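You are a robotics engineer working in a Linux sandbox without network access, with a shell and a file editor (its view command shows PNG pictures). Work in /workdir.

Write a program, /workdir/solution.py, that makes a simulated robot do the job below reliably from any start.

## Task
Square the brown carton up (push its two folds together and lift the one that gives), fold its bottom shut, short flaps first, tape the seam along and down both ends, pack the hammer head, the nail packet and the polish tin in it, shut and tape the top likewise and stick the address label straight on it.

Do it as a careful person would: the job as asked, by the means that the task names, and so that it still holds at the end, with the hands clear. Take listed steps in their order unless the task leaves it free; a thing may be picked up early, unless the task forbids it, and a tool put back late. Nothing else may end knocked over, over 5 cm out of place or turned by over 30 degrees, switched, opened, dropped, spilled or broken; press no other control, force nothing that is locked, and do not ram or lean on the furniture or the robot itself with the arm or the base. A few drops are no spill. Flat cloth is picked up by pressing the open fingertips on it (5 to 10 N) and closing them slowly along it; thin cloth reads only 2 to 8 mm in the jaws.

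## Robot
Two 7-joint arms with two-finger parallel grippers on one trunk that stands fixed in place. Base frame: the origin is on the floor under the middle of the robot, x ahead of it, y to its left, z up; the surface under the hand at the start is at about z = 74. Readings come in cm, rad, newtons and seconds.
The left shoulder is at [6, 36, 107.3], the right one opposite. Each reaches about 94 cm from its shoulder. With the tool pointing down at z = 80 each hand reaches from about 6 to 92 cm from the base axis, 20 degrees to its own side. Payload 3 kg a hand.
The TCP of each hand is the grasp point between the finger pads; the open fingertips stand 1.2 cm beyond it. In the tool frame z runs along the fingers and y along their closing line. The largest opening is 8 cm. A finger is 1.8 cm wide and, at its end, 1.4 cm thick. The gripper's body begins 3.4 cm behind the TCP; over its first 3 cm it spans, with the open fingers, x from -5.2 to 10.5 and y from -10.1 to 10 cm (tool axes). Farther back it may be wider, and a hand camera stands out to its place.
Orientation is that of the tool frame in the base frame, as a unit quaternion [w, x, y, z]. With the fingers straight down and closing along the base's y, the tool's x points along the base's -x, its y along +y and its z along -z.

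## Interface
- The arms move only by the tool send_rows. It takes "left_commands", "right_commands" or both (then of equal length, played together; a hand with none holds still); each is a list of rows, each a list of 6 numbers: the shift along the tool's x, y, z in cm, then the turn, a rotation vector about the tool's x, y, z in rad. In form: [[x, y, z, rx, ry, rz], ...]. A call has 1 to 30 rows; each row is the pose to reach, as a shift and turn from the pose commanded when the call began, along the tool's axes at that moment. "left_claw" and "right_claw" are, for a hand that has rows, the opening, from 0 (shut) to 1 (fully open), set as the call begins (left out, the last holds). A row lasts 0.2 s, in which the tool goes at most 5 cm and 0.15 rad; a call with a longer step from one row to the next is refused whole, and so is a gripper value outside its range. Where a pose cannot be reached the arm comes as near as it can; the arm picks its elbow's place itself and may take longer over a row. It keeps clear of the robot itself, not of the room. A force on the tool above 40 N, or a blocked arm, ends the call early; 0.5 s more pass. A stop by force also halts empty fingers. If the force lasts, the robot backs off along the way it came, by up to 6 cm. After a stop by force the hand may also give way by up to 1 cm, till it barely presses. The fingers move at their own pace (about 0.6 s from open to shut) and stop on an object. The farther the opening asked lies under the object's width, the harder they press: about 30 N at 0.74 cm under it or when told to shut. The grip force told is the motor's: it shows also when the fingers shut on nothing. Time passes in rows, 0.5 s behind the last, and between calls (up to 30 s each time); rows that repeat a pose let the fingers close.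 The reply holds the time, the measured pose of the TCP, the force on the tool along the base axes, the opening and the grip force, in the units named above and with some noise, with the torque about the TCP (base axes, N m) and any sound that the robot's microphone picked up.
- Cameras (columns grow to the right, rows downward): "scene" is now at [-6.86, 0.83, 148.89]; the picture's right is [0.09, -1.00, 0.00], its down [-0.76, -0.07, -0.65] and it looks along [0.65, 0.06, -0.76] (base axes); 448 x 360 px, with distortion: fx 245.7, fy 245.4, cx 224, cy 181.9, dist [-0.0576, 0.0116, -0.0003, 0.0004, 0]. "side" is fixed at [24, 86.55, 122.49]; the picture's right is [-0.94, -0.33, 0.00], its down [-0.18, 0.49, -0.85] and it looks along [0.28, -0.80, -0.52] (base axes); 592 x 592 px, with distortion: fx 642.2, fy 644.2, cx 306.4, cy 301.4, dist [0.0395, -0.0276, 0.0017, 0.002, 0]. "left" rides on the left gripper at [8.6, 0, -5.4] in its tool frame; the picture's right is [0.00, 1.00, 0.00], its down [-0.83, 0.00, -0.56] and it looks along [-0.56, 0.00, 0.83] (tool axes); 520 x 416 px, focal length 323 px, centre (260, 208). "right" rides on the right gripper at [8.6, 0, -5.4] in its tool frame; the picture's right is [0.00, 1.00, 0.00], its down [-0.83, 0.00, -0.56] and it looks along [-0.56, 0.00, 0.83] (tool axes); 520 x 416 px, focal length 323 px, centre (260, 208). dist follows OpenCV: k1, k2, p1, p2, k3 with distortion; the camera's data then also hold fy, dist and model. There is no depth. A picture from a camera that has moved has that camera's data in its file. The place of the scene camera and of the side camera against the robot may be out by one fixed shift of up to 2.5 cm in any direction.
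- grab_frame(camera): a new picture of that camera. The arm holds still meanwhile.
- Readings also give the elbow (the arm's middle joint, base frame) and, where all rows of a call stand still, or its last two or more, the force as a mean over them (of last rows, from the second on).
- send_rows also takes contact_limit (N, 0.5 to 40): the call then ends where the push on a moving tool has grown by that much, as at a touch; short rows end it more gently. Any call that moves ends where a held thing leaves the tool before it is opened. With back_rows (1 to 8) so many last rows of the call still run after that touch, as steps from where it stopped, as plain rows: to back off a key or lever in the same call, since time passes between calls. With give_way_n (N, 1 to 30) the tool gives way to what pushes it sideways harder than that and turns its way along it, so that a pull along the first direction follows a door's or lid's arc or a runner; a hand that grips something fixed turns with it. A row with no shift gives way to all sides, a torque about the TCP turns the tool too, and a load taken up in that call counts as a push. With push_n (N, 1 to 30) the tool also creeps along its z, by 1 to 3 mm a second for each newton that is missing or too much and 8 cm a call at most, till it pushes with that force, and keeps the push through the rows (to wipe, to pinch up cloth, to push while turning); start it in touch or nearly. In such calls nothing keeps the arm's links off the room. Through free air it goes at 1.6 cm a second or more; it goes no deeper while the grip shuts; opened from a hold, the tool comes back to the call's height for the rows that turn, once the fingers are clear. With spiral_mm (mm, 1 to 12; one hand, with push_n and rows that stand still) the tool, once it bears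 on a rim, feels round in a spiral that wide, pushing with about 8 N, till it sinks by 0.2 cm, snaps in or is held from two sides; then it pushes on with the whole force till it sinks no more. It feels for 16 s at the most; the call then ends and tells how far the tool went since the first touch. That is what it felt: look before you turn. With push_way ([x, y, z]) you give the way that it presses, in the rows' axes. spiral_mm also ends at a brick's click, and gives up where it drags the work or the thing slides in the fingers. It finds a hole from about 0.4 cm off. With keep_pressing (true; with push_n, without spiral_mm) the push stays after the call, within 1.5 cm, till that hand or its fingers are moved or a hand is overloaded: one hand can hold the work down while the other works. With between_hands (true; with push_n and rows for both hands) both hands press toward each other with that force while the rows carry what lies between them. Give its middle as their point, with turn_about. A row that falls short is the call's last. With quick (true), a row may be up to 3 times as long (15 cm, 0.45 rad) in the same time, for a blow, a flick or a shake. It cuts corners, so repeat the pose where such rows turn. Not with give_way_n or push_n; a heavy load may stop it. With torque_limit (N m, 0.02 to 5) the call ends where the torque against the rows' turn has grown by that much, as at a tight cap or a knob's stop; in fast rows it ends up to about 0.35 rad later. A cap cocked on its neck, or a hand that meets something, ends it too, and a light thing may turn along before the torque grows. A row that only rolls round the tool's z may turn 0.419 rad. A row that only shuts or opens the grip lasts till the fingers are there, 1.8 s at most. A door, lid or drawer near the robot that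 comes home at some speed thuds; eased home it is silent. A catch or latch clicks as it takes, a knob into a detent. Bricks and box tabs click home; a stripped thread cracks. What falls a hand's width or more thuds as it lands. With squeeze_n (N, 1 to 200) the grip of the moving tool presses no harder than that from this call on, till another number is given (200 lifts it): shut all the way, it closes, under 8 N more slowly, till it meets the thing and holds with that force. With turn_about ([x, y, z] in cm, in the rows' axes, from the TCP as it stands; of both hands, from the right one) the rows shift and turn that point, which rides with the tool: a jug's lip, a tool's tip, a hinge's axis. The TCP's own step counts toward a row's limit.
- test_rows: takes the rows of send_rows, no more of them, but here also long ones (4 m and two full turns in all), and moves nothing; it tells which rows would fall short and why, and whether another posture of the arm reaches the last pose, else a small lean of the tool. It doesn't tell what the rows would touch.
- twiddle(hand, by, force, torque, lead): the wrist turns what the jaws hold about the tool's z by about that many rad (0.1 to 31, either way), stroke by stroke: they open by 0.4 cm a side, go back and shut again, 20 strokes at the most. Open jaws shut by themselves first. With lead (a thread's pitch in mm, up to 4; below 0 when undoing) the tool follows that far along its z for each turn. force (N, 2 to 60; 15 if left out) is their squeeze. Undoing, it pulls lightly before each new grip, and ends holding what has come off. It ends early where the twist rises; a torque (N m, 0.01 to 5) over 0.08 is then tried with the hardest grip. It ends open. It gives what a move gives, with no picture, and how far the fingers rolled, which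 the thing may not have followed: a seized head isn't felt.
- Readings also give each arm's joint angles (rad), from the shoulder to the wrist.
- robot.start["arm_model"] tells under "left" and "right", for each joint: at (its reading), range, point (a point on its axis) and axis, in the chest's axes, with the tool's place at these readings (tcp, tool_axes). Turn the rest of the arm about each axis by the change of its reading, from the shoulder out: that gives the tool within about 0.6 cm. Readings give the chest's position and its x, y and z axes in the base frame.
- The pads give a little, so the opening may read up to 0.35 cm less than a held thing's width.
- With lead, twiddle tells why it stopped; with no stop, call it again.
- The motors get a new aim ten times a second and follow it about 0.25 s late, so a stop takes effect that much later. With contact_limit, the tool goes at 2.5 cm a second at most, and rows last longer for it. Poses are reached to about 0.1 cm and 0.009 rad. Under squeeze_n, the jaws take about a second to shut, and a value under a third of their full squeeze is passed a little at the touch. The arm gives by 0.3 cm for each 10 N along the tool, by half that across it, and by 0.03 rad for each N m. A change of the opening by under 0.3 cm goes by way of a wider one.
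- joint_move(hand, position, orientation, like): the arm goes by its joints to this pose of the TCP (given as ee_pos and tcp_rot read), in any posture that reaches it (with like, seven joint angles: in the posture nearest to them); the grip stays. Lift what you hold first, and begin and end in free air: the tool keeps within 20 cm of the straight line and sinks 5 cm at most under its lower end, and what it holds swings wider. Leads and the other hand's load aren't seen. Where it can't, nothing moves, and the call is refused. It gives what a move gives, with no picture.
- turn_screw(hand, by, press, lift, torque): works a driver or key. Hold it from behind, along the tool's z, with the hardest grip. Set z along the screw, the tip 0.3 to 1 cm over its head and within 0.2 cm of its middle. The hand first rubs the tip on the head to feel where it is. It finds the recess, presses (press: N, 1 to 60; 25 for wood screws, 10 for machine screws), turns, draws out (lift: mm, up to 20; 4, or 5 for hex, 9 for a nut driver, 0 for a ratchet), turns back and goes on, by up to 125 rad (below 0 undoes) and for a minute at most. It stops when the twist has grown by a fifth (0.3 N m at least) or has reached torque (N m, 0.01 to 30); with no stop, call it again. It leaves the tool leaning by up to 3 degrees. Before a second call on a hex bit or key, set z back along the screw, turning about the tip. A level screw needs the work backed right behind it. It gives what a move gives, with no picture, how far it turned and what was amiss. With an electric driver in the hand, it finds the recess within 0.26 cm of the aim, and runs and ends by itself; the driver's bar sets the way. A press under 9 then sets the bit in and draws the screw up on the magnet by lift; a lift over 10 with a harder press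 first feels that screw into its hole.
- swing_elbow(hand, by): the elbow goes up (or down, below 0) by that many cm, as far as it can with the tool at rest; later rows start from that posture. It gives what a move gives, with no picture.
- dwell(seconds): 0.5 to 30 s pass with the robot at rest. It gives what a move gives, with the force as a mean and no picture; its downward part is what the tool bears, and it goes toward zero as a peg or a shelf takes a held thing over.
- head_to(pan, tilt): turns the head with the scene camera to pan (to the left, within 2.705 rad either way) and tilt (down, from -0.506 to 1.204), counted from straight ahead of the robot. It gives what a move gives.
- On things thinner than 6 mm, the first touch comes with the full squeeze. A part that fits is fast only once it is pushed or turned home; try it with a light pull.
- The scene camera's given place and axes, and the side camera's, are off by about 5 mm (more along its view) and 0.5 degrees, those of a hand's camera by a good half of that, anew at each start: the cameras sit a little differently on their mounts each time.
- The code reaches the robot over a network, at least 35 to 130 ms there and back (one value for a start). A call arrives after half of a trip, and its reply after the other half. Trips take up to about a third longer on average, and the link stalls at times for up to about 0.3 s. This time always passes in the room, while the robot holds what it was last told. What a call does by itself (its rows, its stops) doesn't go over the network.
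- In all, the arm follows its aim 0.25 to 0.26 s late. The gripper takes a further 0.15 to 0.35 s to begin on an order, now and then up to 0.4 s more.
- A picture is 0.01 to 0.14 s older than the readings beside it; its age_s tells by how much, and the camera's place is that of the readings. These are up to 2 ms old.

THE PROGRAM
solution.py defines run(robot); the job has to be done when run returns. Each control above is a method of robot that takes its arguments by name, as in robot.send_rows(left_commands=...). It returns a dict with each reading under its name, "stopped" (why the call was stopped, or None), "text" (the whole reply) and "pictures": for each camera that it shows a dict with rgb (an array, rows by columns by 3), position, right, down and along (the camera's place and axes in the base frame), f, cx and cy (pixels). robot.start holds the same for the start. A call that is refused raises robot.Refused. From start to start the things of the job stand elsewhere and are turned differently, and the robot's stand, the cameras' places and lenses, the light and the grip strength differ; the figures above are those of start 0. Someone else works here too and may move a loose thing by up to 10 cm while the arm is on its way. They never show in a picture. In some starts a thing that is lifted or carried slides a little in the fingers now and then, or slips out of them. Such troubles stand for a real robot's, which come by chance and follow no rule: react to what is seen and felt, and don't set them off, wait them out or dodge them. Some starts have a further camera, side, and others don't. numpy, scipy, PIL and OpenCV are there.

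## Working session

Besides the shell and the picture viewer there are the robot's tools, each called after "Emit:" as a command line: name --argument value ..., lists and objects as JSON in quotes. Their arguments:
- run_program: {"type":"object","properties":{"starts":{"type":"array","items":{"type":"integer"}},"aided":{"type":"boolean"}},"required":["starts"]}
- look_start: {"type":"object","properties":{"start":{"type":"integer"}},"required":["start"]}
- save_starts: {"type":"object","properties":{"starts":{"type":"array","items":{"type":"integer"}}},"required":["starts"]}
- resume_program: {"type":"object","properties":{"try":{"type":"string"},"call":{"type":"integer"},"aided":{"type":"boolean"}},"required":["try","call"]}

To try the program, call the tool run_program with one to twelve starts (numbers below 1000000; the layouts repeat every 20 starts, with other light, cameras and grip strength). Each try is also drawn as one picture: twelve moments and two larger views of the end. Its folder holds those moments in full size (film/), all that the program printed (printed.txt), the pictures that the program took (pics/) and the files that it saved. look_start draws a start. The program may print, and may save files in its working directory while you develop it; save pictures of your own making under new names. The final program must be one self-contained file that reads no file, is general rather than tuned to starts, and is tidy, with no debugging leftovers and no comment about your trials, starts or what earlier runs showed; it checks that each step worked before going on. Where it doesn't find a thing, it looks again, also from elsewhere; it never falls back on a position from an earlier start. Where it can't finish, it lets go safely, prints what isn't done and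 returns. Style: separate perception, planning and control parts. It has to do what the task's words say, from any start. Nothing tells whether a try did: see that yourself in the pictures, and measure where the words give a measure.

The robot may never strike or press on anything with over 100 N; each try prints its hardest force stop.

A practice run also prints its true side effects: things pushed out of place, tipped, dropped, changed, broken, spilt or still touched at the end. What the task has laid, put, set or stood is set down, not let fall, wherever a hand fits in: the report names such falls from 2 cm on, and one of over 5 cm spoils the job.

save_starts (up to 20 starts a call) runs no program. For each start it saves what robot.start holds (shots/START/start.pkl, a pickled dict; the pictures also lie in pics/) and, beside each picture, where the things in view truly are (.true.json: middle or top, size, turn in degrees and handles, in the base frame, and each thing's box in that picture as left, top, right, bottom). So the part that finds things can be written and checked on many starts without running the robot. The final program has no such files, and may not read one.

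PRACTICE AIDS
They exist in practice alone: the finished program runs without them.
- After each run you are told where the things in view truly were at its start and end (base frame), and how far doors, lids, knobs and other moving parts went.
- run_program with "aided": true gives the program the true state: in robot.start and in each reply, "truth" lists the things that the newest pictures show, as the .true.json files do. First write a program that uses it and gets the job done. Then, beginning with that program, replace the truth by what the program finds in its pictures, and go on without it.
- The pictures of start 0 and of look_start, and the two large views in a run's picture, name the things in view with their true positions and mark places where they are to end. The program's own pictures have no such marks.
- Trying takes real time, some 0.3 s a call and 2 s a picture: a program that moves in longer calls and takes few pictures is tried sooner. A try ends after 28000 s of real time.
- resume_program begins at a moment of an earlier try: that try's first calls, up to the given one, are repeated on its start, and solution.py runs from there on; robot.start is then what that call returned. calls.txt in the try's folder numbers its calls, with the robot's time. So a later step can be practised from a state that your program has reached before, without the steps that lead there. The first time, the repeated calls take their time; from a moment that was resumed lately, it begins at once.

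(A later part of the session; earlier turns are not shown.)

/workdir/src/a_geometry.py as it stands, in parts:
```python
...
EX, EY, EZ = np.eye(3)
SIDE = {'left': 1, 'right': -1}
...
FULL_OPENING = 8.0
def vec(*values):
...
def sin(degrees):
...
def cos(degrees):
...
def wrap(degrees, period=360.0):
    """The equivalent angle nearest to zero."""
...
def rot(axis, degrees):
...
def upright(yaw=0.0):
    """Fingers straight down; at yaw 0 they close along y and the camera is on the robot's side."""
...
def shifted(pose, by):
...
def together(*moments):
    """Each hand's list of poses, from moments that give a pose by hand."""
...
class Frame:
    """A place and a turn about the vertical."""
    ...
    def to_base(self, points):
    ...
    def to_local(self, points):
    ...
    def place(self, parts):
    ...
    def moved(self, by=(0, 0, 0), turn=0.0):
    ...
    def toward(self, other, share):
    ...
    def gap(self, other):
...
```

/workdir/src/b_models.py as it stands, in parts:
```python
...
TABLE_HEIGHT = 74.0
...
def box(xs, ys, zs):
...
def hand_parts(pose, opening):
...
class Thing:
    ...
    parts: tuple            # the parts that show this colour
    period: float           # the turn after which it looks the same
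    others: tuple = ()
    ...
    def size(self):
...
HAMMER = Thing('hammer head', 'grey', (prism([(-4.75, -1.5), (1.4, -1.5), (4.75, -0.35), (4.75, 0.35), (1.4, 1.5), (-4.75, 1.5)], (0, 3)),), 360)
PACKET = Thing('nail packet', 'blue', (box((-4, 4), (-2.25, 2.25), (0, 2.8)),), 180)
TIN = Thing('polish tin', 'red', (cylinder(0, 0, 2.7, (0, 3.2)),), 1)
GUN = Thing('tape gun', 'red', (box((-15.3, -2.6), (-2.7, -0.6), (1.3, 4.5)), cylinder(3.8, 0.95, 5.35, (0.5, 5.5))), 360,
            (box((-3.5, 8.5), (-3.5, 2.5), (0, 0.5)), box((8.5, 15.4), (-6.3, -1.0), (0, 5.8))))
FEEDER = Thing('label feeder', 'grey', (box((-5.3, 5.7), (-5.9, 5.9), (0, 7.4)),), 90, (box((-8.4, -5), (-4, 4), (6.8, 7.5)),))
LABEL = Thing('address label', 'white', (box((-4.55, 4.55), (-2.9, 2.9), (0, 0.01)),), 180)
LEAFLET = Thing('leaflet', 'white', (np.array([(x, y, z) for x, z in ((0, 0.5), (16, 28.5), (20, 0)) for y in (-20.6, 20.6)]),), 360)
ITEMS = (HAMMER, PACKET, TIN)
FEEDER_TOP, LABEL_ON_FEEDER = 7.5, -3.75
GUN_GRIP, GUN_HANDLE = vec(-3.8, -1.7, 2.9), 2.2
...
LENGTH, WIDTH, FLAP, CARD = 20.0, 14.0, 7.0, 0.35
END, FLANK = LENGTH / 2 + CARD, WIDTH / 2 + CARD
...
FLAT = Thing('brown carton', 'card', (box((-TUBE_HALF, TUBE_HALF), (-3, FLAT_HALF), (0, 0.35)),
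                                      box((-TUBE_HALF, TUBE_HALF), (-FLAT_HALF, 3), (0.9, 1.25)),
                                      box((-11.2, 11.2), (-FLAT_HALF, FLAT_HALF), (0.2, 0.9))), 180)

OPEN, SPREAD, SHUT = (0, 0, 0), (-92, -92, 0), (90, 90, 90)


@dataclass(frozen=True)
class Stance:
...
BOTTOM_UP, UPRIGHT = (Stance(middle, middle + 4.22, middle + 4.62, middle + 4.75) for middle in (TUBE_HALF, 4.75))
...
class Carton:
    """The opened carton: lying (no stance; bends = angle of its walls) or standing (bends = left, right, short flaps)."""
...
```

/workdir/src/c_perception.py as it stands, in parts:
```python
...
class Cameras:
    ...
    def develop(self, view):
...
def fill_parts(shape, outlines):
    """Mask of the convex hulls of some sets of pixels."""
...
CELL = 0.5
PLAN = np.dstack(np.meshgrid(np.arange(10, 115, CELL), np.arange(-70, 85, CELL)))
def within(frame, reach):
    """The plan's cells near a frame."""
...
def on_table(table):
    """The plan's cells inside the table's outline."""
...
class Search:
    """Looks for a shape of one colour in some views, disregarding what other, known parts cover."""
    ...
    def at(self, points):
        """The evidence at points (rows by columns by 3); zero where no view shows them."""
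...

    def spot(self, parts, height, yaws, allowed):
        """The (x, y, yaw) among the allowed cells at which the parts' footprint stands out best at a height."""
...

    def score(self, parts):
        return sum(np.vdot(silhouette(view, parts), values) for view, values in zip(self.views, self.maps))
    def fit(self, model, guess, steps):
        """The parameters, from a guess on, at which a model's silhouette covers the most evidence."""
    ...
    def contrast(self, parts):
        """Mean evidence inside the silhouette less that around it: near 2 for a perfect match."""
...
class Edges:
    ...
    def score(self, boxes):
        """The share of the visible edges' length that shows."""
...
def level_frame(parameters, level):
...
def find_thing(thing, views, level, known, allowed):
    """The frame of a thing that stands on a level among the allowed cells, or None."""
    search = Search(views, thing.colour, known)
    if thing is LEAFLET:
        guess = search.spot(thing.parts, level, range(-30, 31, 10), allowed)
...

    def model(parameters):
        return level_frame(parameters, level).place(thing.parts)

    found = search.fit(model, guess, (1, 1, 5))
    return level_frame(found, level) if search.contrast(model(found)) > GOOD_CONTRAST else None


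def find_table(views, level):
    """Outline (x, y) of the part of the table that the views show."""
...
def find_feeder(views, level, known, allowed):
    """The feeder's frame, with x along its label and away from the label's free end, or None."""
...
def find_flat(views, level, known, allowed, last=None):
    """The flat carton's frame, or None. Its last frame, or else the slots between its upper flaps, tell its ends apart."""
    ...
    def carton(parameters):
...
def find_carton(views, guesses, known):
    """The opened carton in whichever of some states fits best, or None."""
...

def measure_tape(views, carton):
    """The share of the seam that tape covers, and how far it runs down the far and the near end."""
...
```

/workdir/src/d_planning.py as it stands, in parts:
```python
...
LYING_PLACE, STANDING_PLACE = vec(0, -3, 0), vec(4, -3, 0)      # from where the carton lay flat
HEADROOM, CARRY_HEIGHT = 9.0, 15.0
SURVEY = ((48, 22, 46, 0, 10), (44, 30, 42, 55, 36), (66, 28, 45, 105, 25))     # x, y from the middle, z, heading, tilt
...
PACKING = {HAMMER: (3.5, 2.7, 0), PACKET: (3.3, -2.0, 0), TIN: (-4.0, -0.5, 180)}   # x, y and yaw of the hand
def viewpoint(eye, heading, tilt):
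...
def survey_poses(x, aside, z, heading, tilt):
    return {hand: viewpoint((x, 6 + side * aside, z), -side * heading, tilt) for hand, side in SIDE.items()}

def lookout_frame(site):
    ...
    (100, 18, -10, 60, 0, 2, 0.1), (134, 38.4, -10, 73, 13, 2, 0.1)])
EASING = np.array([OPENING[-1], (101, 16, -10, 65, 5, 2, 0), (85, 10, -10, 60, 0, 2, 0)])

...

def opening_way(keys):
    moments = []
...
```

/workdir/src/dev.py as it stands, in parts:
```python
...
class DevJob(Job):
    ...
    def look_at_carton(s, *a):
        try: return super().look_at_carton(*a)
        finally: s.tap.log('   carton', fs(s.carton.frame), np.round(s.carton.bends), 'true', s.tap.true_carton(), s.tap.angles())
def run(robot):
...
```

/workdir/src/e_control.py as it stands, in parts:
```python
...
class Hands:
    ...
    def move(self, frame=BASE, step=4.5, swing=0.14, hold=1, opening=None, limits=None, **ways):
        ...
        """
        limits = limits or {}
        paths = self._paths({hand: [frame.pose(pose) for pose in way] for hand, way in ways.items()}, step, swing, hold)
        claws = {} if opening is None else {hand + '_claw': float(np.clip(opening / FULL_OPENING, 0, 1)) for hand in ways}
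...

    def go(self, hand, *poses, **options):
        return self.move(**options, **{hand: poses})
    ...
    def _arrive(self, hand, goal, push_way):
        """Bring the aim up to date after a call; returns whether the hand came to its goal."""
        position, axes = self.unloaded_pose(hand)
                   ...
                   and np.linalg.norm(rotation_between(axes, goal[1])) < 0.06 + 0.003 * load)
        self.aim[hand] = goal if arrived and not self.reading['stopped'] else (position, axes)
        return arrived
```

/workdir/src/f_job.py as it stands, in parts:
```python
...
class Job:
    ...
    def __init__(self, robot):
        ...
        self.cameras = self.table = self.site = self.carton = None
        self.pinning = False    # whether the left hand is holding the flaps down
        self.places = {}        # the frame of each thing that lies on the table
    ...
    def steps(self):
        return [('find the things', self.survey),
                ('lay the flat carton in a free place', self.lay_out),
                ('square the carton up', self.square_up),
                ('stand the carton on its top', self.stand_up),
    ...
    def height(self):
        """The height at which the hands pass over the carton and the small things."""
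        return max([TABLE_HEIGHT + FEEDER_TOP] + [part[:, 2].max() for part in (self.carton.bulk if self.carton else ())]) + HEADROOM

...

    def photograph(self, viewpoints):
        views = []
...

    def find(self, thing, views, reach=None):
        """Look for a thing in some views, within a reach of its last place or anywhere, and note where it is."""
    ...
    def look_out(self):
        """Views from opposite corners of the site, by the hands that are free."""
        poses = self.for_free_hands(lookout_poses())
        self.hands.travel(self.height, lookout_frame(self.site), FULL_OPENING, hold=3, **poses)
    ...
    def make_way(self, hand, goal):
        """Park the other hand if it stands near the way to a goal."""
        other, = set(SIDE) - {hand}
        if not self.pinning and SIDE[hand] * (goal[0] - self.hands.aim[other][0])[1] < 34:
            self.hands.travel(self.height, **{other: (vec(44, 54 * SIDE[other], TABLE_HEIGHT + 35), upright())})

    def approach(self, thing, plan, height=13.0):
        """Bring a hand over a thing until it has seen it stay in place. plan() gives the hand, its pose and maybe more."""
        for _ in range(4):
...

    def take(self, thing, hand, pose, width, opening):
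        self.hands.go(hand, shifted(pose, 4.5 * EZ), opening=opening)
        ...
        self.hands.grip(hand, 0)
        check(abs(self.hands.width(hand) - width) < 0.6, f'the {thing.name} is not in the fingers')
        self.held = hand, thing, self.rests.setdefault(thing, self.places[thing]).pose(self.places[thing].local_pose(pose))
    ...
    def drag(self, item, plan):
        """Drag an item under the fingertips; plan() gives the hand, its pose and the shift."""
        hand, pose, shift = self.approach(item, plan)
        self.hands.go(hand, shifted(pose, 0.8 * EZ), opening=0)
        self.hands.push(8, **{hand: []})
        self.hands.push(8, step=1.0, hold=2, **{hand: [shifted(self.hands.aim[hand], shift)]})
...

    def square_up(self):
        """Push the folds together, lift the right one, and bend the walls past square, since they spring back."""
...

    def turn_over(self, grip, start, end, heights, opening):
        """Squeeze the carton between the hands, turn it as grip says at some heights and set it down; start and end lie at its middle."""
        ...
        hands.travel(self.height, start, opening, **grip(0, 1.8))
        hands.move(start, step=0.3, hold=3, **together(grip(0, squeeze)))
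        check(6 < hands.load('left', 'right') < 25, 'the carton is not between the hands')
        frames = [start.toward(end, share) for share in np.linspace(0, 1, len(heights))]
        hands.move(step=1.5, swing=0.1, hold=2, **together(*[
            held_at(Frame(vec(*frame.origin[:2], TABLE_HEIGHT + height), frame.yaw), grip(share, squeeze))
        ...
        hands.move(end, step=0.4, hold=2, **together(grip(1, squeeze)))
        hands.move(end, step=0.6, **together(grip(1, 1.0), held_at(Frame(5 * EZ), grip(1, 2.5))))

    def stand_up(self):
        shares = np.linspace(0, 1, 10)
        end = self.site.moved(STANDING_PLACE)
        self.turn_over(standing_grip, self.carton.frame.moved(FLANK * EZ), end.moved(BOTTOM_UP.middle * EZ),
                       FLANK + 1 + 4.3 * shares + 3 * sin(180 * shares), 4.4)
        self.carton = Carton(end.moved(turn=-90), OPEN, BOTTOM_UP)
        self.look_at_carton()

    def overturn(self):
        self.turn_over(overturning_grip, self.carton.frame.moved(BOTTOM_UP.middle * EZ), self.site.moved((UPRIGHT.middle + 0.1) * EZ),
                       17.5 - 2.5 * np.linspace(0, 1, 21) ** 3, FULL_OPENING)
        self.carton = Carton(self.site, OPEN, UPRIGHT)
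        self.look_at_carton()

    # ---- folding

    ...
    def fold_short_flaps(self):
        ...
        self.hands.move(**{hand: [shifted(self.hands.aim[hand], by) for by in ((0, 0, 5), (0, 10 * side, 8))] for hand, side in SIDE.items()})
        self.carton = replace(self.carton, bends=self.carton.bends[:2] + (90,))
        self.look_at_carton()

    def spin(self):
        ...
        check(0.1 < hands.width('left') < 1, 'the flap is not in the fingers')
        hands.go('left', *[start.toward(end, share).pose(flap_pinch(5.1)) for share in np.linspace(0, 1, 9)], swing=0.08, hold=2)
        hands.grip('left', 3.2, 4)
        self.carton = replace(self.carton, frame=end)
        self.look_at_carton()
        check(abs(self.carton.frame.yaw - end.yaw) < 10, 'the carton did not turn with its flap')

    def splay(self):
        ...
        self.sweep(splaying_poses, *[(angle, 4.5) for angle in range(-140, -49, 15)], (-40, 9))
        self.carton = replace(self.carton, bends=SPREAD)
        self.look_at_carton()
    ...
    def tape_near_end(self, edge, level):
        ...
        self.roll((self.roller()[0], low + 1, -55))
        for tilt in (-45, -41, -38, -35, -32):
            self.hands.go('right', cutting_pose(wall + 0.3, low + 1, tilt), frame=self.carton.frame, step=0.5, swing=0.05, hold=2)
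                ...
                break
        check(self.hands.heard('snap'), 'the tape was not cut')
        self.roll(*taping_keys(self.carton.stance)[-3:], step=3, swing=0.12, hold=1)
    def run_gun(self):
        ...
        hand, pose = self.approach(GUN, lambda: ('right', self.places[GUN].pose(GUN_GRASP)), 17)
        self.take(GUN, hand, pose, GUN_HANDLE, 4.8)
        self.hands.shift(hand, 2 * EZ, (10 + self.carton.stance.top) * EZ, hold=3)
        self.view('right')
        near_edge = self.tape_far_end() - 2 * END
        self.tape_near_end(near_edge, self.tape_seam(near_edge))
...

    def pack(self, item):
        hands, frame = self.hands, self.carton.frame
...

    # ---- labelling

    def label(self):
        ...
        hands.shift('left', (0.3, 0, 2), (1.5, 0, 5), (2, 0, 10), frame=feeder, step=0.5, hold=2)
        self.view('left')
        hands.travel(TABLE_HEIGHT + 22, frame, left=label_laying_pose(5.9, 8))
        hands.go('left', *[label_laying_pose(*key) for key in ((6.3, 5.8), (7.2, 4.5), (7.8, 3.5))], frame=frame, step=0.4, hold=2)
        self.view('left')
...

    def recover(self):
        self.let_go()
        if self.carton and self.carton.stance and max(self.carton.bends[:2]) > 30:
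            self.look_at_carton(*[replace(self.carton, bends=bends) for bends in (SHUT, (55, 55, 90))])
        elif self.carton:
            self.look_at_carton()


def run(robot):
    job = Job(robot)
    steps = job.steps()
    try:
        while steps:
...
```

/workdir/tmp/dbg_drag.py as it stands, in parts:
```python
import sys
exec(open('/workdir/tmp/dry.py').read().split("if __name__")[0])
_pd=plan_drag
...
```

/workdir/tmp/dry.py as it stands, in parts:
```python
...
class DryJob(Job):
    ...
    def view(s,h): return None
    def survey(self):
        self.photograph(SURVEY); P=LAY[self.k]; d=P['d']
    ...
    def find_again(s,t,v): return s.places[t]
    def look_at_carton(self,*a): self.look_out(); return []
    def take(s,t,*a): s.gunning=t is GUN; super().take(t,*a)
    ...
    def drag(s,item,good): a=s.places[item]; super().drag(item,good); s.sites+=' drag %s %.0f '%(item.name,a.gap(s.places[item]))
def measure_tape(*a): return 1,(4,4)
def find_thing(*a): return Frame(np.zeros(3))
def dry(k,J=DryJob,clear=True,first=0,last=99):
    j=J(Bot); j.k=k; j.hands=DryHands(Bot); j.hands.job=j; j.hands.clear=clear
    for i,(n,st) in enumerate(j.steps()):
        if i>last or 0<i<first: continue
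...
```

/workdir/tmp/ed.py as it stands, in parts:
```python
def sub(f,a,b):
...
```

```bash
cd /workdir && python - <<'EOF'
exec(open('/workdir/tmp/ed.py').read())
# ---- control
between('e','''        limits = limits or {}
        paths =''','''    def go(self''','''        limits, corrected = limits or {}, False
        ways = {hand: [frame.pose(pose) for pose in way] for hand, way in ways.items()}
        claws = {} if opening is None else {hand + '_claw': float(np.clip(opening / FULL_OPENING, 0, 1)) for hand in ways}
        while True:
            paths = self._paths(ways, step, swing, hold)
            part = {hand: path[:self.ROWS_PER_CALL] for hand, path in paths.items()}
            self._order('send_rows', **{hand + '_commands': self._rows(hand, poses) for hand, poses in part.items()}, **claws, **limits)
            stopped = self.reading['stopped']
            strayed = [hand for hand, poses in part.items() if not self._arrive(hand, poses[-1], limits.get('push_way'))]
            if stopped and 'contact_limit' in limits and 'as much as was asked' in self.reading['text']:
                return True
            if stopped or strayed and (limits or corrected):
                raise Trouble(f'a move was stopped ({stopped})' if stopped else f'the {strayed[0]} hand fell short')
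            if not strayed and len(paths[next(iter(paths))]) <= self.ROWS_PER_CALL:
                return False
            ways, corrected = {hand: path[self.ROWS_PER_CALL:] or path[-1:] for hand, path in paths.items()}, bool(strayed)

''')
sub('e','''        self.aim[hand] = goal if arrived and not self.reading['stopped'] else (position, axes)
''','''        trust = 1.0 if self.reading['stopped'] or not arrived else 0.4 * (load < 2.5)
        self.aim[hand] = between(goal, (position, axes), trust)
''')
sub('e','"""Bring the aim up to date after a call; returns whether the hand came to its goal."""','"""Bring the aim up to date after a call, so that it does not drift; returns whether the hand came to its goal."""')
# ---- perception
between('c','    def spot(self','    def score(self, parts)','''    def spots(self, parts, height, yaws, allowed):
        """For each yaw, the (x, y, yaw) among the allowed cells at which the parts' footprint stands out best at a height."""
        plan = self.plan(height)
        reach = int(np.linalg.norm(np.vstack(parts)[:, :2], axis=1).max() / CELL) + 5
        for yaw in yaws:
            inside = fill_parts((2 * reach + 1,) * 2, [(part @ rot(EZ, yaw).T)[:, :2] / CELL + reach for part in parts]).astype(np.float32)
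            around = cv2.dilate(inside, np.ones((9, 9))) - inside
            response = np.where(allowed, cv2.filter2D(plan, -1, inside / inside.sum() - around / around.sum()), -9)
            yield vec(*PLAN[np.unravel_index(response.argmax(), response.shape)], yaw)

''')
between('c','''    search = Search(views, thing.colour, known)
    if thing is LEAFLET:''','''    return level_frame(found, level) if''','''    def model(parameters):
        return level_frame(parameters, level).place(thing.parts)

    search = Search(views, thing.colour, known)
    height, yaws = (0, range(-30, 31, 10)) if thing is LEAFLET else (thing.size[2], range(0, thing.period, 8))
    spots = search.spots(thing.parts, level + height, yaws, allowed)
    found = search.fit(model, max(spots, key=lambda p: search.score(model(p)) * max(search.contrast(model(p)), 0.01)), (1, 1, 5))
''')
sub('b','    period: float           # the turn','    period: int             # the turn')
sub('c','''def measure_tape(views, carton):''','''def coloured_area(views, colour, frame, half_length, half_width):
    """The area (square cm) that shows a colour in a level rectangle around a frame."""
    xs, ys = (np.arange(-half, half + 0.1, CELL) for half in (half_length, half_width))
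    return CELL ** 2 * np.sum(Search(views, colour).at(frame.to_base(box(xs, ys, (0,)).reshape(len(xs), -1, 3))) > 0.3)


def measure_tape(views, carton):''')
# ---- planning
sub('d','''def opening_way(keys):''','''def reopening_keys(angle, middle):
    """The keys for a carton that lies part open, with its middle at some y."""
    first = vec(*[np.interp(angle, OPENING[:, 0], column) for column in OPENING.T])
    first[2] = middle - WIDTH / 2 * (1 - cos(angle))
    return np.vstack([first, OPENING[OPENING[:, 0] > angle + 3]])


def opening_way(keys):''')
# ---- job
sub('f','''        self.pinning = False    # whether''','''        self.expected = None    # the state that the carton is being brought into
        self.pinning = False    # whether''')
sub('f','''                ('lay the flat carton in a free place', self.lay_out),
''','')
sub('f','''        return max([TABLE_HEIGHT + FEEDER_TOP] + [part[:, 2].max() for part in (self.carton.bulk if self.carton else ())]) + HEADROOM''',
'''        tops = [np.vstack(carton.bulk)[:, 2].max() for carton in (self.carton, self.expected) if carton]
        return max([TABLE_HEIGHT + FEEDER_TOP] + tops) + HEADROOM''')
between('f','    def photograph(self','    def find(self','''    def point_cameras(self, frame, poses):
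        """Bring the hands that are free to their poses, each on its own side; returns those hands."""
        poses = {hand: pose for hand, pose in poses.items() if hand == 'right' or not self.pinning}
        for hand, pose in poses.items():
            if SIDE[hand] * (self.hands.aim[hand][0] - frame.origin)[1] < -12:
                self.hands.travel(self.height, frame, **{hand: pose})
        self.hands.travel(self.height, frame, FULL_OPENING, hold=3, **poses)
        return list(poses)

    def photograph(self, viewpoints):
        middle = Frame(vec(0, 6, TABLE_HEIGHT))
        return [self.hands.view(hand) for numbers in viewpoints for hand in self.point_cameras(middle, survey_poses(*numbers))]

''')
sub('d','viewpoint((x, 6 + side * aside, z)','viewpoint((x, side * aside, z)')
between('f','''        poses = self.for_free_hands(lookout_poses())''','''    def survey(self)''','''        hands = self.point_cameras(lookout_frame(self.site), lookout_poses())
        for hand in hands:
            self.hands.unwind(hand)
        return [self.view(hand) for hand in hands]

    def look_at_carton(self, *alternatives):
        """Find the carton as it should be now, as it was, or in one of some other states; returns the views."""
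        guesses, views = [guess for guess in (self.expected, self.carton, *alternatives) if guess], self.look_out()
        known = hand_parts(self.hands.pose('left'), self.hands.width('left')) if self.pinning else ()
        found = find_carton(views, guesses, known)
        if not found:
            views += [self.cameras.develop(view) for view in self.photograph(SURVEY)]
            found = find_carton(views, guesses, known)
        check(found, 'the carton does not look as it should')
        self.carton, self.expected = found, None
        return views

    def sees_inside(self, item):
        """Look down into the carton for an item."""
        pose = self.carton.frame.pose(viewpoint((-3, 0, 33), 0, 20))
        self.make_way('left', pose)
        self.hands.travel(self.height, opening=FULL_OPENING, hold=3, left=pose)
        return coloured_area([self.view('left')], item.colour, self.carton.frame.moved(3.5 * EZ), LENGTH / 2 - 1, WIDTH / 2 - 1) > 9

''')
between('f','''        other, = set(SIDE) - {hand}''','''    def approach(''','''        other, = set(SIDE) - {hand}
        if not self.pinning and SIDE[hand] * (goal[0] - self.hands.aim[other][0])[1] < 33:
            aside = np.clip(SIDE[other] * goal[0][1] + 34, 54, 68)
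            self.hands.travel(self.height, **{other: (vec(44, aside * SIDE[other], TABLE_HEIGHT + 35), upright())})

''')
sub('f','''        hand, pose, shift = self.approach(item, plan)
''','''        hand, pose, shift = self.approach(item, plan)
        self.make_way(hand, shifted(pose, shift))
''')
sub('f','''    def take(self, thing, hand, pose, width, opening):''','''    def take(self, thing, hand, pose, widths, opening):''')
sub('f','''check(abs(self.hands.width(hand) - width) < 0.6, f'the {thing.name} is not in the fingers')''','''check(widths[0] < self.hands.width(hand) < widths[1], f'the {thing.name} is not in the fingers')''')
sub('f','self.take(GUN, hand, pose, GUN_HANDLE, 4.8)','self.take(GUN, hand, pose, (GUN_HANDLE - 0.4, GUN_HANDLE + 0.4), 4.8)')
between('f','    def square_up(self):','    def turn_over(','''    def break_open(self, flat):
        """Push the flat carton's folds together and lift the right one, which gives."""
        hands = self.hands
        hands.travel(self.height, flat, 4.8, **fold_grip(1.1, 0.8))
        hands.move(flat, step=0.4, **together(fold_grip(1.1), fold_grip(0.5)))
        hands.move(flat, step=0.15, hold=3, **together(fold_grip(-0.3)))
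        check(2 < hands.load('left', 'right') < 24, 'the folds are not between the fingers')
        slack = (10 - hands.load('left', 'right')) * FOLD_GIVE
        hands.move(flat, step=0.15, **together(fold_grip(-0.3 - slack)))
        hands.shift('right', 1.2 * EZ, step=0.3)
        hands.move(flat, step=0.1, hold=5, **together(opening_poses(*OPENING[0, :-1], 1.22 + slack)))
        hands.move(flat, step=0.15, **together(opening_poses(*OPENING[0])))
        self.expected = Carton(flat, (30,))
        hands.move(flat, hold=3, **opening_way(OPENING[:4]))
        check(1.5 < hands.load('left', 'right') < 15, 'the fold did not give')

    def square_up(self):
        """Open the carton and bend its walls past square, since they spring back."""
        hands = self.hands
        if self.carton:
            middle = self.site.to_local(self.carton.frame.origin)[1]
            flat, keys = self.carton.frame.moved(-middle * EY), reopening_keys(self.carton.bends[0], middle)
            hands.travel(self.height, flat, 4.8, **opening_poses(*keys[0, :-1], -1.5))
            hands.move(flat, step=0.3, **together(opening_poses(*keys[0])))
        else:
            self.lay_out()
            flat, keys = self.places[FLAT], OPENING[3:]
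            self.break_open(flat)
            del self.places[FLAT]
        self.expected = Carton(flat.moved(LYING_PLACE), (84,))
        hands.move(flat, hold=3, **opening_way(keys))
        hands.wait(25)
        hands.move(flat, hold=3, **opening_way(EASING))
        hands.move(step=0.6, **{hand: [shifted(hands.aim[hand], flat.axes @ by)] for hand, by in (('left', (0, 5, 3)), ('right', (0, -6, 0)))})
        self.look_at_carton()
        check(72 < self.carton.bends[0] < 105, 'the carton is not square')

''')
sub('d','''EASING = np''','''FOLD_GIVE = 0.042       # cm that each hand and fold give for a newton
EASING = np''')
between('f','    def stand_up(self):','    # ---- folding','''    def stand_up(self):
        if self.carton.stance is None:
            shares, end = np.linspace(0, 1, 10), self.site.moved(STANDING_PLACE)
            self.turn_over(standing_grip, FLANK, Carton(end.moved(turn=-90), OPEN, BOTTOM_UP), end,
                           FLANK + 1 + 4.3 * shares + 3 * sin(180 * shares), 4.4)
        check(self.carton.stance is BOTTOM_UP, 'the carton does not stand')

    def overturn(self):
        if self.carton.stance is BOTTOM_UP:
            self.turn_over(overturning_grip, BOTTOM_UP.middle, Carton(self.site, OPEN, UPRIGHT), self.site.moved(0.1 * EZ),
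                           17.5 - 2.5 * np.linspace(0, 1, 21) ** 3, FULL_OPENING)
        check(self.carton.stance is UPRIGHT, 'the carton is not upright')

''')
between('f','    def turn_over(','''        hands.move(start, step=0.3''','''    def turn_over(self, grip, middle, result, end, heights, opening):
        """Squeeze the carton at the height of its middle, turn it as grip says at some heights, and set it down in an end frame."""
        hands, squeeze = self.hands, -0.5
        start, end = self.carton.frame.moved(middle * EZ), end.moved(result.stance.middle * EZ)
        hands.travel(self.height, start, opening, **grip(0, 1.8))
''')
sub('f','''        frames = [start.toward(end, share) for share in np.linspace(0, 1, len(heights))]
''','''        self.expected, frames = result, [start.toward(end, share) for share in np.linspace(0, 1, len(heights))]
''')
sub('f','''held_at(Frame(5 * EZ), grip(1, 2.5))))
''','''held_at(Frame(5 * EZ), grip(1, 2.5))))
        self.look_at_carton()
''')
sub('f','''        self.carton = replace(self.carton, bends=self.carton.bends[:2] + (90,))
        self.look_at_carton()
''','''        self.expected = replace(self.carton, bends=self.carton.bends[:2] + (88,))
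        self.look_at_carton()
        check(self.carton.bends[2] > 65, 'the short flaps did not stay folded')
''')
sub('f','''        hands.go('left', *[start.toward(end''','''        self.expected = replace(self.carton, frame=end)
        hands.go('left', *[start.toward(end''')
sub('f','''        self.carton = replace(self.carton, frame=end)
''','')
sub('f','''        check(abs(self.carton.frame.yaw - end.yaw) < 10,''','''        check(abs(self.carton.frame.yaw - end.yaw) < 10 and self.carton.frame.gap(end) < 3,''')
sub('f','self.carton = replace(self.carton, bends=SPREAD)','self.expected = replace(self.carton, bends=SPREAD)')
between('f','''        for tilt in (-45, -41, -38, -35, -32):''','''        check(self.hands.heard('snap')''','''        wall += 0.4
        for tilt in (-45, -41, -39, -37, -35, -34, -33, -32):
            self.hands.go('right', cutting_pose(wall, low + 1, tilt), frame=self.carton.frame, step=0.5, swing=0.05, hold=2)
            if self.hands.heard('snap'):
                break
            wall += 0.1 * (3.5 + self.drag_on_roller())
''')
sub('f','''        self.view('right')
        near_edge''','''        near_edge''')
between('f','    def pack(self, item):','    # ---- labelling','''    def bring(self, item):
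        """Carry an item into the carton and set it down there."""
        hands, frame = self.hands, self.carton.frame

        def plan():
            return plan_grasps(item, [self.places[item]], Obstacles(self.parts(item)), self.arms)[0]

        if not plan():
            self.clear_away([other for other in ITEMS if other in self.places], frame.origin[None], self.carton.bulk)
        hand, pose = self.approach(item, plan)
        self.take(item, hand, pose, (item.size[2] - 0.6, item.size[1] + 0.6), grasp_opening(item))
        x, y, yaw = PACKING[item]
        aside = frame.to_local(pose[0])[1]
        height = CARRY_HEIGHT if abs(aside) > 15 else CARRY_HEIGHT + 7
        hands.travel(TABLE_HEIGHT + height, frame, **{hand: (vec(x, np.sign(aside) * 16, height), upright(yaw))})
        hands.go(hand, *[(vec(x, y, z), upright(yaw)) for z in (height, UPRIGHT.top - 1)], frame=frame, step=3, hold=3)
        check(hands.width(hand) > 2, f'the {item.name} slipped out')
        self.set_down(hand, frame.pose((vec(x, y, UPRIGHT.top - 3), upright(yaw))))

    def pack(self, item):
        if not (item in self.rests and self.sees_inside(item)):
            self.bring(item)
            check(self.sees_inside(item), f'the {item.name} is not in the carton')
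        self.look_at_carton()
        del self.places[item]

''')
sub('f','''        self.view('left')
        hands.travel(TABLE_HEIGHT + 22''','''        hands.travel(TABLE_HEIGHT + 22''')
sub('f','''        self.view('left')
        self.view('right')
''','''        check(coloured_area([self.view('left')], LABEL.colour, frame.moved(LABEL_PLACE + 3 * EX), 2, 3) > 5, 'the label is not in the fingers')
''')
between('f','    def recover(self):','def run(robot)','''    def recover(self):
        """Let go, and see what state the carton is in."""
        self.let_go()
        last = self.expected or self.carton
        if last:
            self.look_at_carton(*[replace(last, bends=bends) for bends in (STANDING_STATES if last.stance else LYING_STATES)])
            if not self.carton.stance and self.carton.bends[0] < 12:
                self.places[FLAT], self.carton = self.carton.frame, None


''')
sub('b','''OPEN, SPREAD, SHUT = (0, 0, 0), (-92, -92, 0), (90, 90, 90)
''','''OPEN, SPREAD, SHUT = (0, 0, 0), (-92, -92, 0), (90, 90, 90)
STANDING_STATES = (OPEN, SPREAD, SHUT, (0, 0, 88), (-92, -92, 85), (-92, 40, 85), (50, 50, 88))
LYING_STATES = ((4,), (30,), (60,), (84,))
''')
sub('dev','''    steps = job.steps()
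''','''    steps = job.steps(); steps.insert(1, ('-', lambda: None))
''')
sub('dev','''s.tap.log('   carton', fs(s.carton.frame), np.round(s.carton.bends),''','''s.tap.log('   carton', s.carton and fs(s.carton.frame), s.carton and np.round(s.carton.bends),''')
s=open('/workdir/tmp/dry.py').read()
s=s.replace("def look_at_carton(self,*a): self.look_out(); return []","def look_at_carton(self,*a): self.look_out(); self.carton=self.expected or self.carton; self.expected=None; return []")
s=s.replace("def measure_tape(*a)","def coloured_area(*a): return 20\ndef measure_tape(*a)")
s=s.replace("for i,(n,st) in enumerate(j.steps()):","for i,(n,st) in enumerate(j.steps()[:1]+[('-',lambda:0)]+j.steps()[1:]):")
open('/workdir/tmp/dry.py','w').write(s)
EOF
python build.py dev tries=4; sed -n '/^def find_thing/,/^def find_table/p' src/c_perception.py
cat > tmp/g4.py <<'EOF'
exec(open('/workdir/tmp/lib.py').read())
# regression of surveys and of close looks, label presence
import re
for s in map(int,sys.argv[2:]):
    run='%s_start%d'%(sys.argv[1],s); P=pics(run); V=prep(P[:8]); t0=time.time()
    table=find_table(V,74); places={}; o=''
    T={}
    for p in P[:8]: T.update(p.get('truth',{}))
    for th in (LEAFLET, FEEDER, GUN, FLAT, TIN, PACKET, HAMMER):
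        known=[q for t,F in places.items() for q in F.place(t.bulk)]; a=(V,74,known,on_table(table))
        f=find_feeder(*a) if th is FEEDER else find_flat(*a) if th is FLAT else find_thing(th,*a)
        if f: places[th]=f
        old=state_of(P[8]).places[th]
        o+=' %s %s'%(th.name.split()[-1][:4],'NONE' if not f else '%.1f/%.0f'%(f.gap(old),wrap(f.yaw-old.yaw,th.period)))
    print(s,o,'%.0fs'%(time.time()-t0)); o=''
    log=open(glob.glob('/workdir/runs/'+run)[0]+'/log.txt').read().split('\n')
    for a,b in zip(log,log[1:]):
        m=re.match(r'   found (tape gun|hammer head|nail packet|polish tin) .*\[\(\[(.*), (.*)\], (.*), ',b)
        if m and ' picture ' in a and ' s0 ' not in a:
            j,W,Q=views_of(run,int(a.split()[0])); th=THINGS[m[1]]; tr=Frame(vec(float(m[2]),float(m[3]),74),float(m[4]))
            known=[q for t,F in j.places.items() if t is not th for q in F.place(t.bulk)]+(j.carton.bulk if j.carton else [])
            f=find_thing(th,W,74,known,within(j.places[th],14)&on_table(j.table)); o+=' %s %s'%(m[1].split()[-1][:3],'NONE' if not f else '%.1f/%.0f'%(f.gap(tr),wrap(f.yaw-tr.yaw,min(th.period,360 if th is GUN else 180))))
    print('   ',o)
    L=[p for p in P if p.get('stage')=='s14']
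    if len(L)>3:
        j,W,Q=views_of(run,L[2]['call']); print('    label',coloured_area(W,'white',j.carton.frame.moved(LABEL_PLACE+3*EX),2,3),coloured_area(W,'white',j.carton.frame.moved(LABEL_PLACE+3*EX-6*EY),2,3))
EOF
export OMP_NUM_THREADS=1 OPENBLAS_NUM_THREADS=1; (python tmp/g4.py 054 20 21 22 24 > tmp/o1.txt 2>&1 &); python tmp/g4.py 054 26 27 28 29; sleep 30; cat tmp/o1.txt
```

```text
def find_thing(thing, views, level, known, allowed):
    """The frame of a thing that stands on a level among the allowed cells, or None."""
    def model(parameters):
        return level_frame(parameters, level).place(thing.parts)

    search = Search(views, thing.colour, known)
    height, yaws = (0, range(-30, 31, 10)) if thing is LEAFLET else (thing.size[2], range(0, thing.period, 8))
    spots = search.spots(thing.parts, level + height, yaws, allowed)
    found = search.fit(model, max(spots, key=lambda p: search.score(model(p)) * max(search.contrast(model(p)), 0.01)), (1, 1, 5))
    return level_frame(found, level) if search.contrast(model(found)) > GOOD_CONTRAST else None


def find_table(views, level):
26  leaf 0.0/-0 feed 0.0/-0 gun 0.0/-0 cart 0.0/-0 tin 0.0/-0 pack 0.0/-0 head 0.1/1 9s
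     hea 0.3/-1 hea 0.3/-0 hea 0.4/1 hea 0.7/2 pac 0.0/0 pac 0.1/-0 gun 0.2/0 hea 0.4/0 pac 0.1/-0 tin 0.2/0 gun 0.2/1 gun 0.4/1 gun 0.2/1 gun 0.3/1 gun 0.2/0 gun 0.4/1 gun 0.2/0 gun 0.4/1 gun 0.2/0 gun 0.4/1 gun 0.2/1 gun 0.3/1
27  leaf 0.0/-0 feed 0.0/-0 gun 0.0/0 cart 0.1/-0 tin 0.1/0 pack 0.0/0 head 0.0/0 9s
     pac 0.1/-0 pac 0.0/0
28  leaf 0.0/0 feed 0.0/0 gun 0.0/0 cart 0.0/-0 tin 0.0/0 pack 0.0/0 head 0.1/-0 8s
     hea 0.6/2 hea 0.5/1 hea 0.5/-1 hea 0.5/-1 pac 0.1/-0 pac 0.1/-1 gun 0.1/0 gun 0.1/0 gun 0.1/-0
29  leaf 0.1/-0 feed 0.0/-0 gun 0.0/-0 cart 0.0/0 tin 0.1/-0 pack 0.0/0 head 0.0/0 8s
     pac 0.1/-0 pac 0.1/-0 hea 0.2/1 hea 0.1/-0 gun 0.1/0 gun 0.1/0 hea 0.6/0 pac 0.1/0 tin 0.1/0 tin 0.1/-0 tin 0.1/-0 gun 0.1/0
    label 20.25 2.0
20  leaf 0.1/-0 feed 0.0/0 gun 0.0/-0 cart 0.1/0 tin 0.0/-0 pack 0.0/-0 head 0.0/0 8s
     pac 0.0/1 pac 0.0/0 hea 0.2/-1 hea 0.1/2 hea 0.1/1 hea 0.1/1 hea 0.1/2 hea 0.2/-1 gun 0.1/0 gun 0.2/1 gun 0.1/1 gun 0.1/0 gun 0.2/1 gun 0.0/1 gun 0.2/0 gun 0.2/1 gun 0.1/1 gun 0.1/1 gun 0.2/1 gun 0.1/1 hea 0.1/1 pac 0.0/0 tin 0.1/-0 gun 0.2/1 gun 0.3/1 gun 0.2/1 gun 0.3/1 gun 0.2/1 gun 0.2/1 gun 0.2/1
    label 17.0 0.25
21  leaf 0.0/0 feed 0.0/0 gun 0.0/0 cart 0.0/0 tin 0.0/0 pack 0.0/-0 head 0.0/0 8s
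     gun 0.2/0 hea 0.2/1 pac 0.1/1 tin 0.2/0 gun 0.3/0 gun 0.3/1 gun 0.1/1 gun 0.2/0
    label 19.0 0.5
22  leaf 0.0/0 feed 0.0/0 gun 0.0/0 cart 0.0/-0 tin 0.0/-0 pack 0.0/-0 head 0.1/1 7s
     pac 0.1/-0 pac 0.1/0 gun 0.2/0 hea 0.7/-1 pac 0.0/-0 tin 0.1/0 gun 0.2/0
    label 18.25 0.5
24  leaf 0.0/-0 feed 0.0/-0 gun 0.0/-0 cart 0.0/0 tin 0.0/0 pack 0.0/-0 head 0.1/-1 8s
     pac 0.0/-0 pac 0.1/-1 gun 0.1/0 hea 0.5/-1 pac 0.0/-1 tin 0.1/0 gun 0.1/1
    label 19.75 0.5
```

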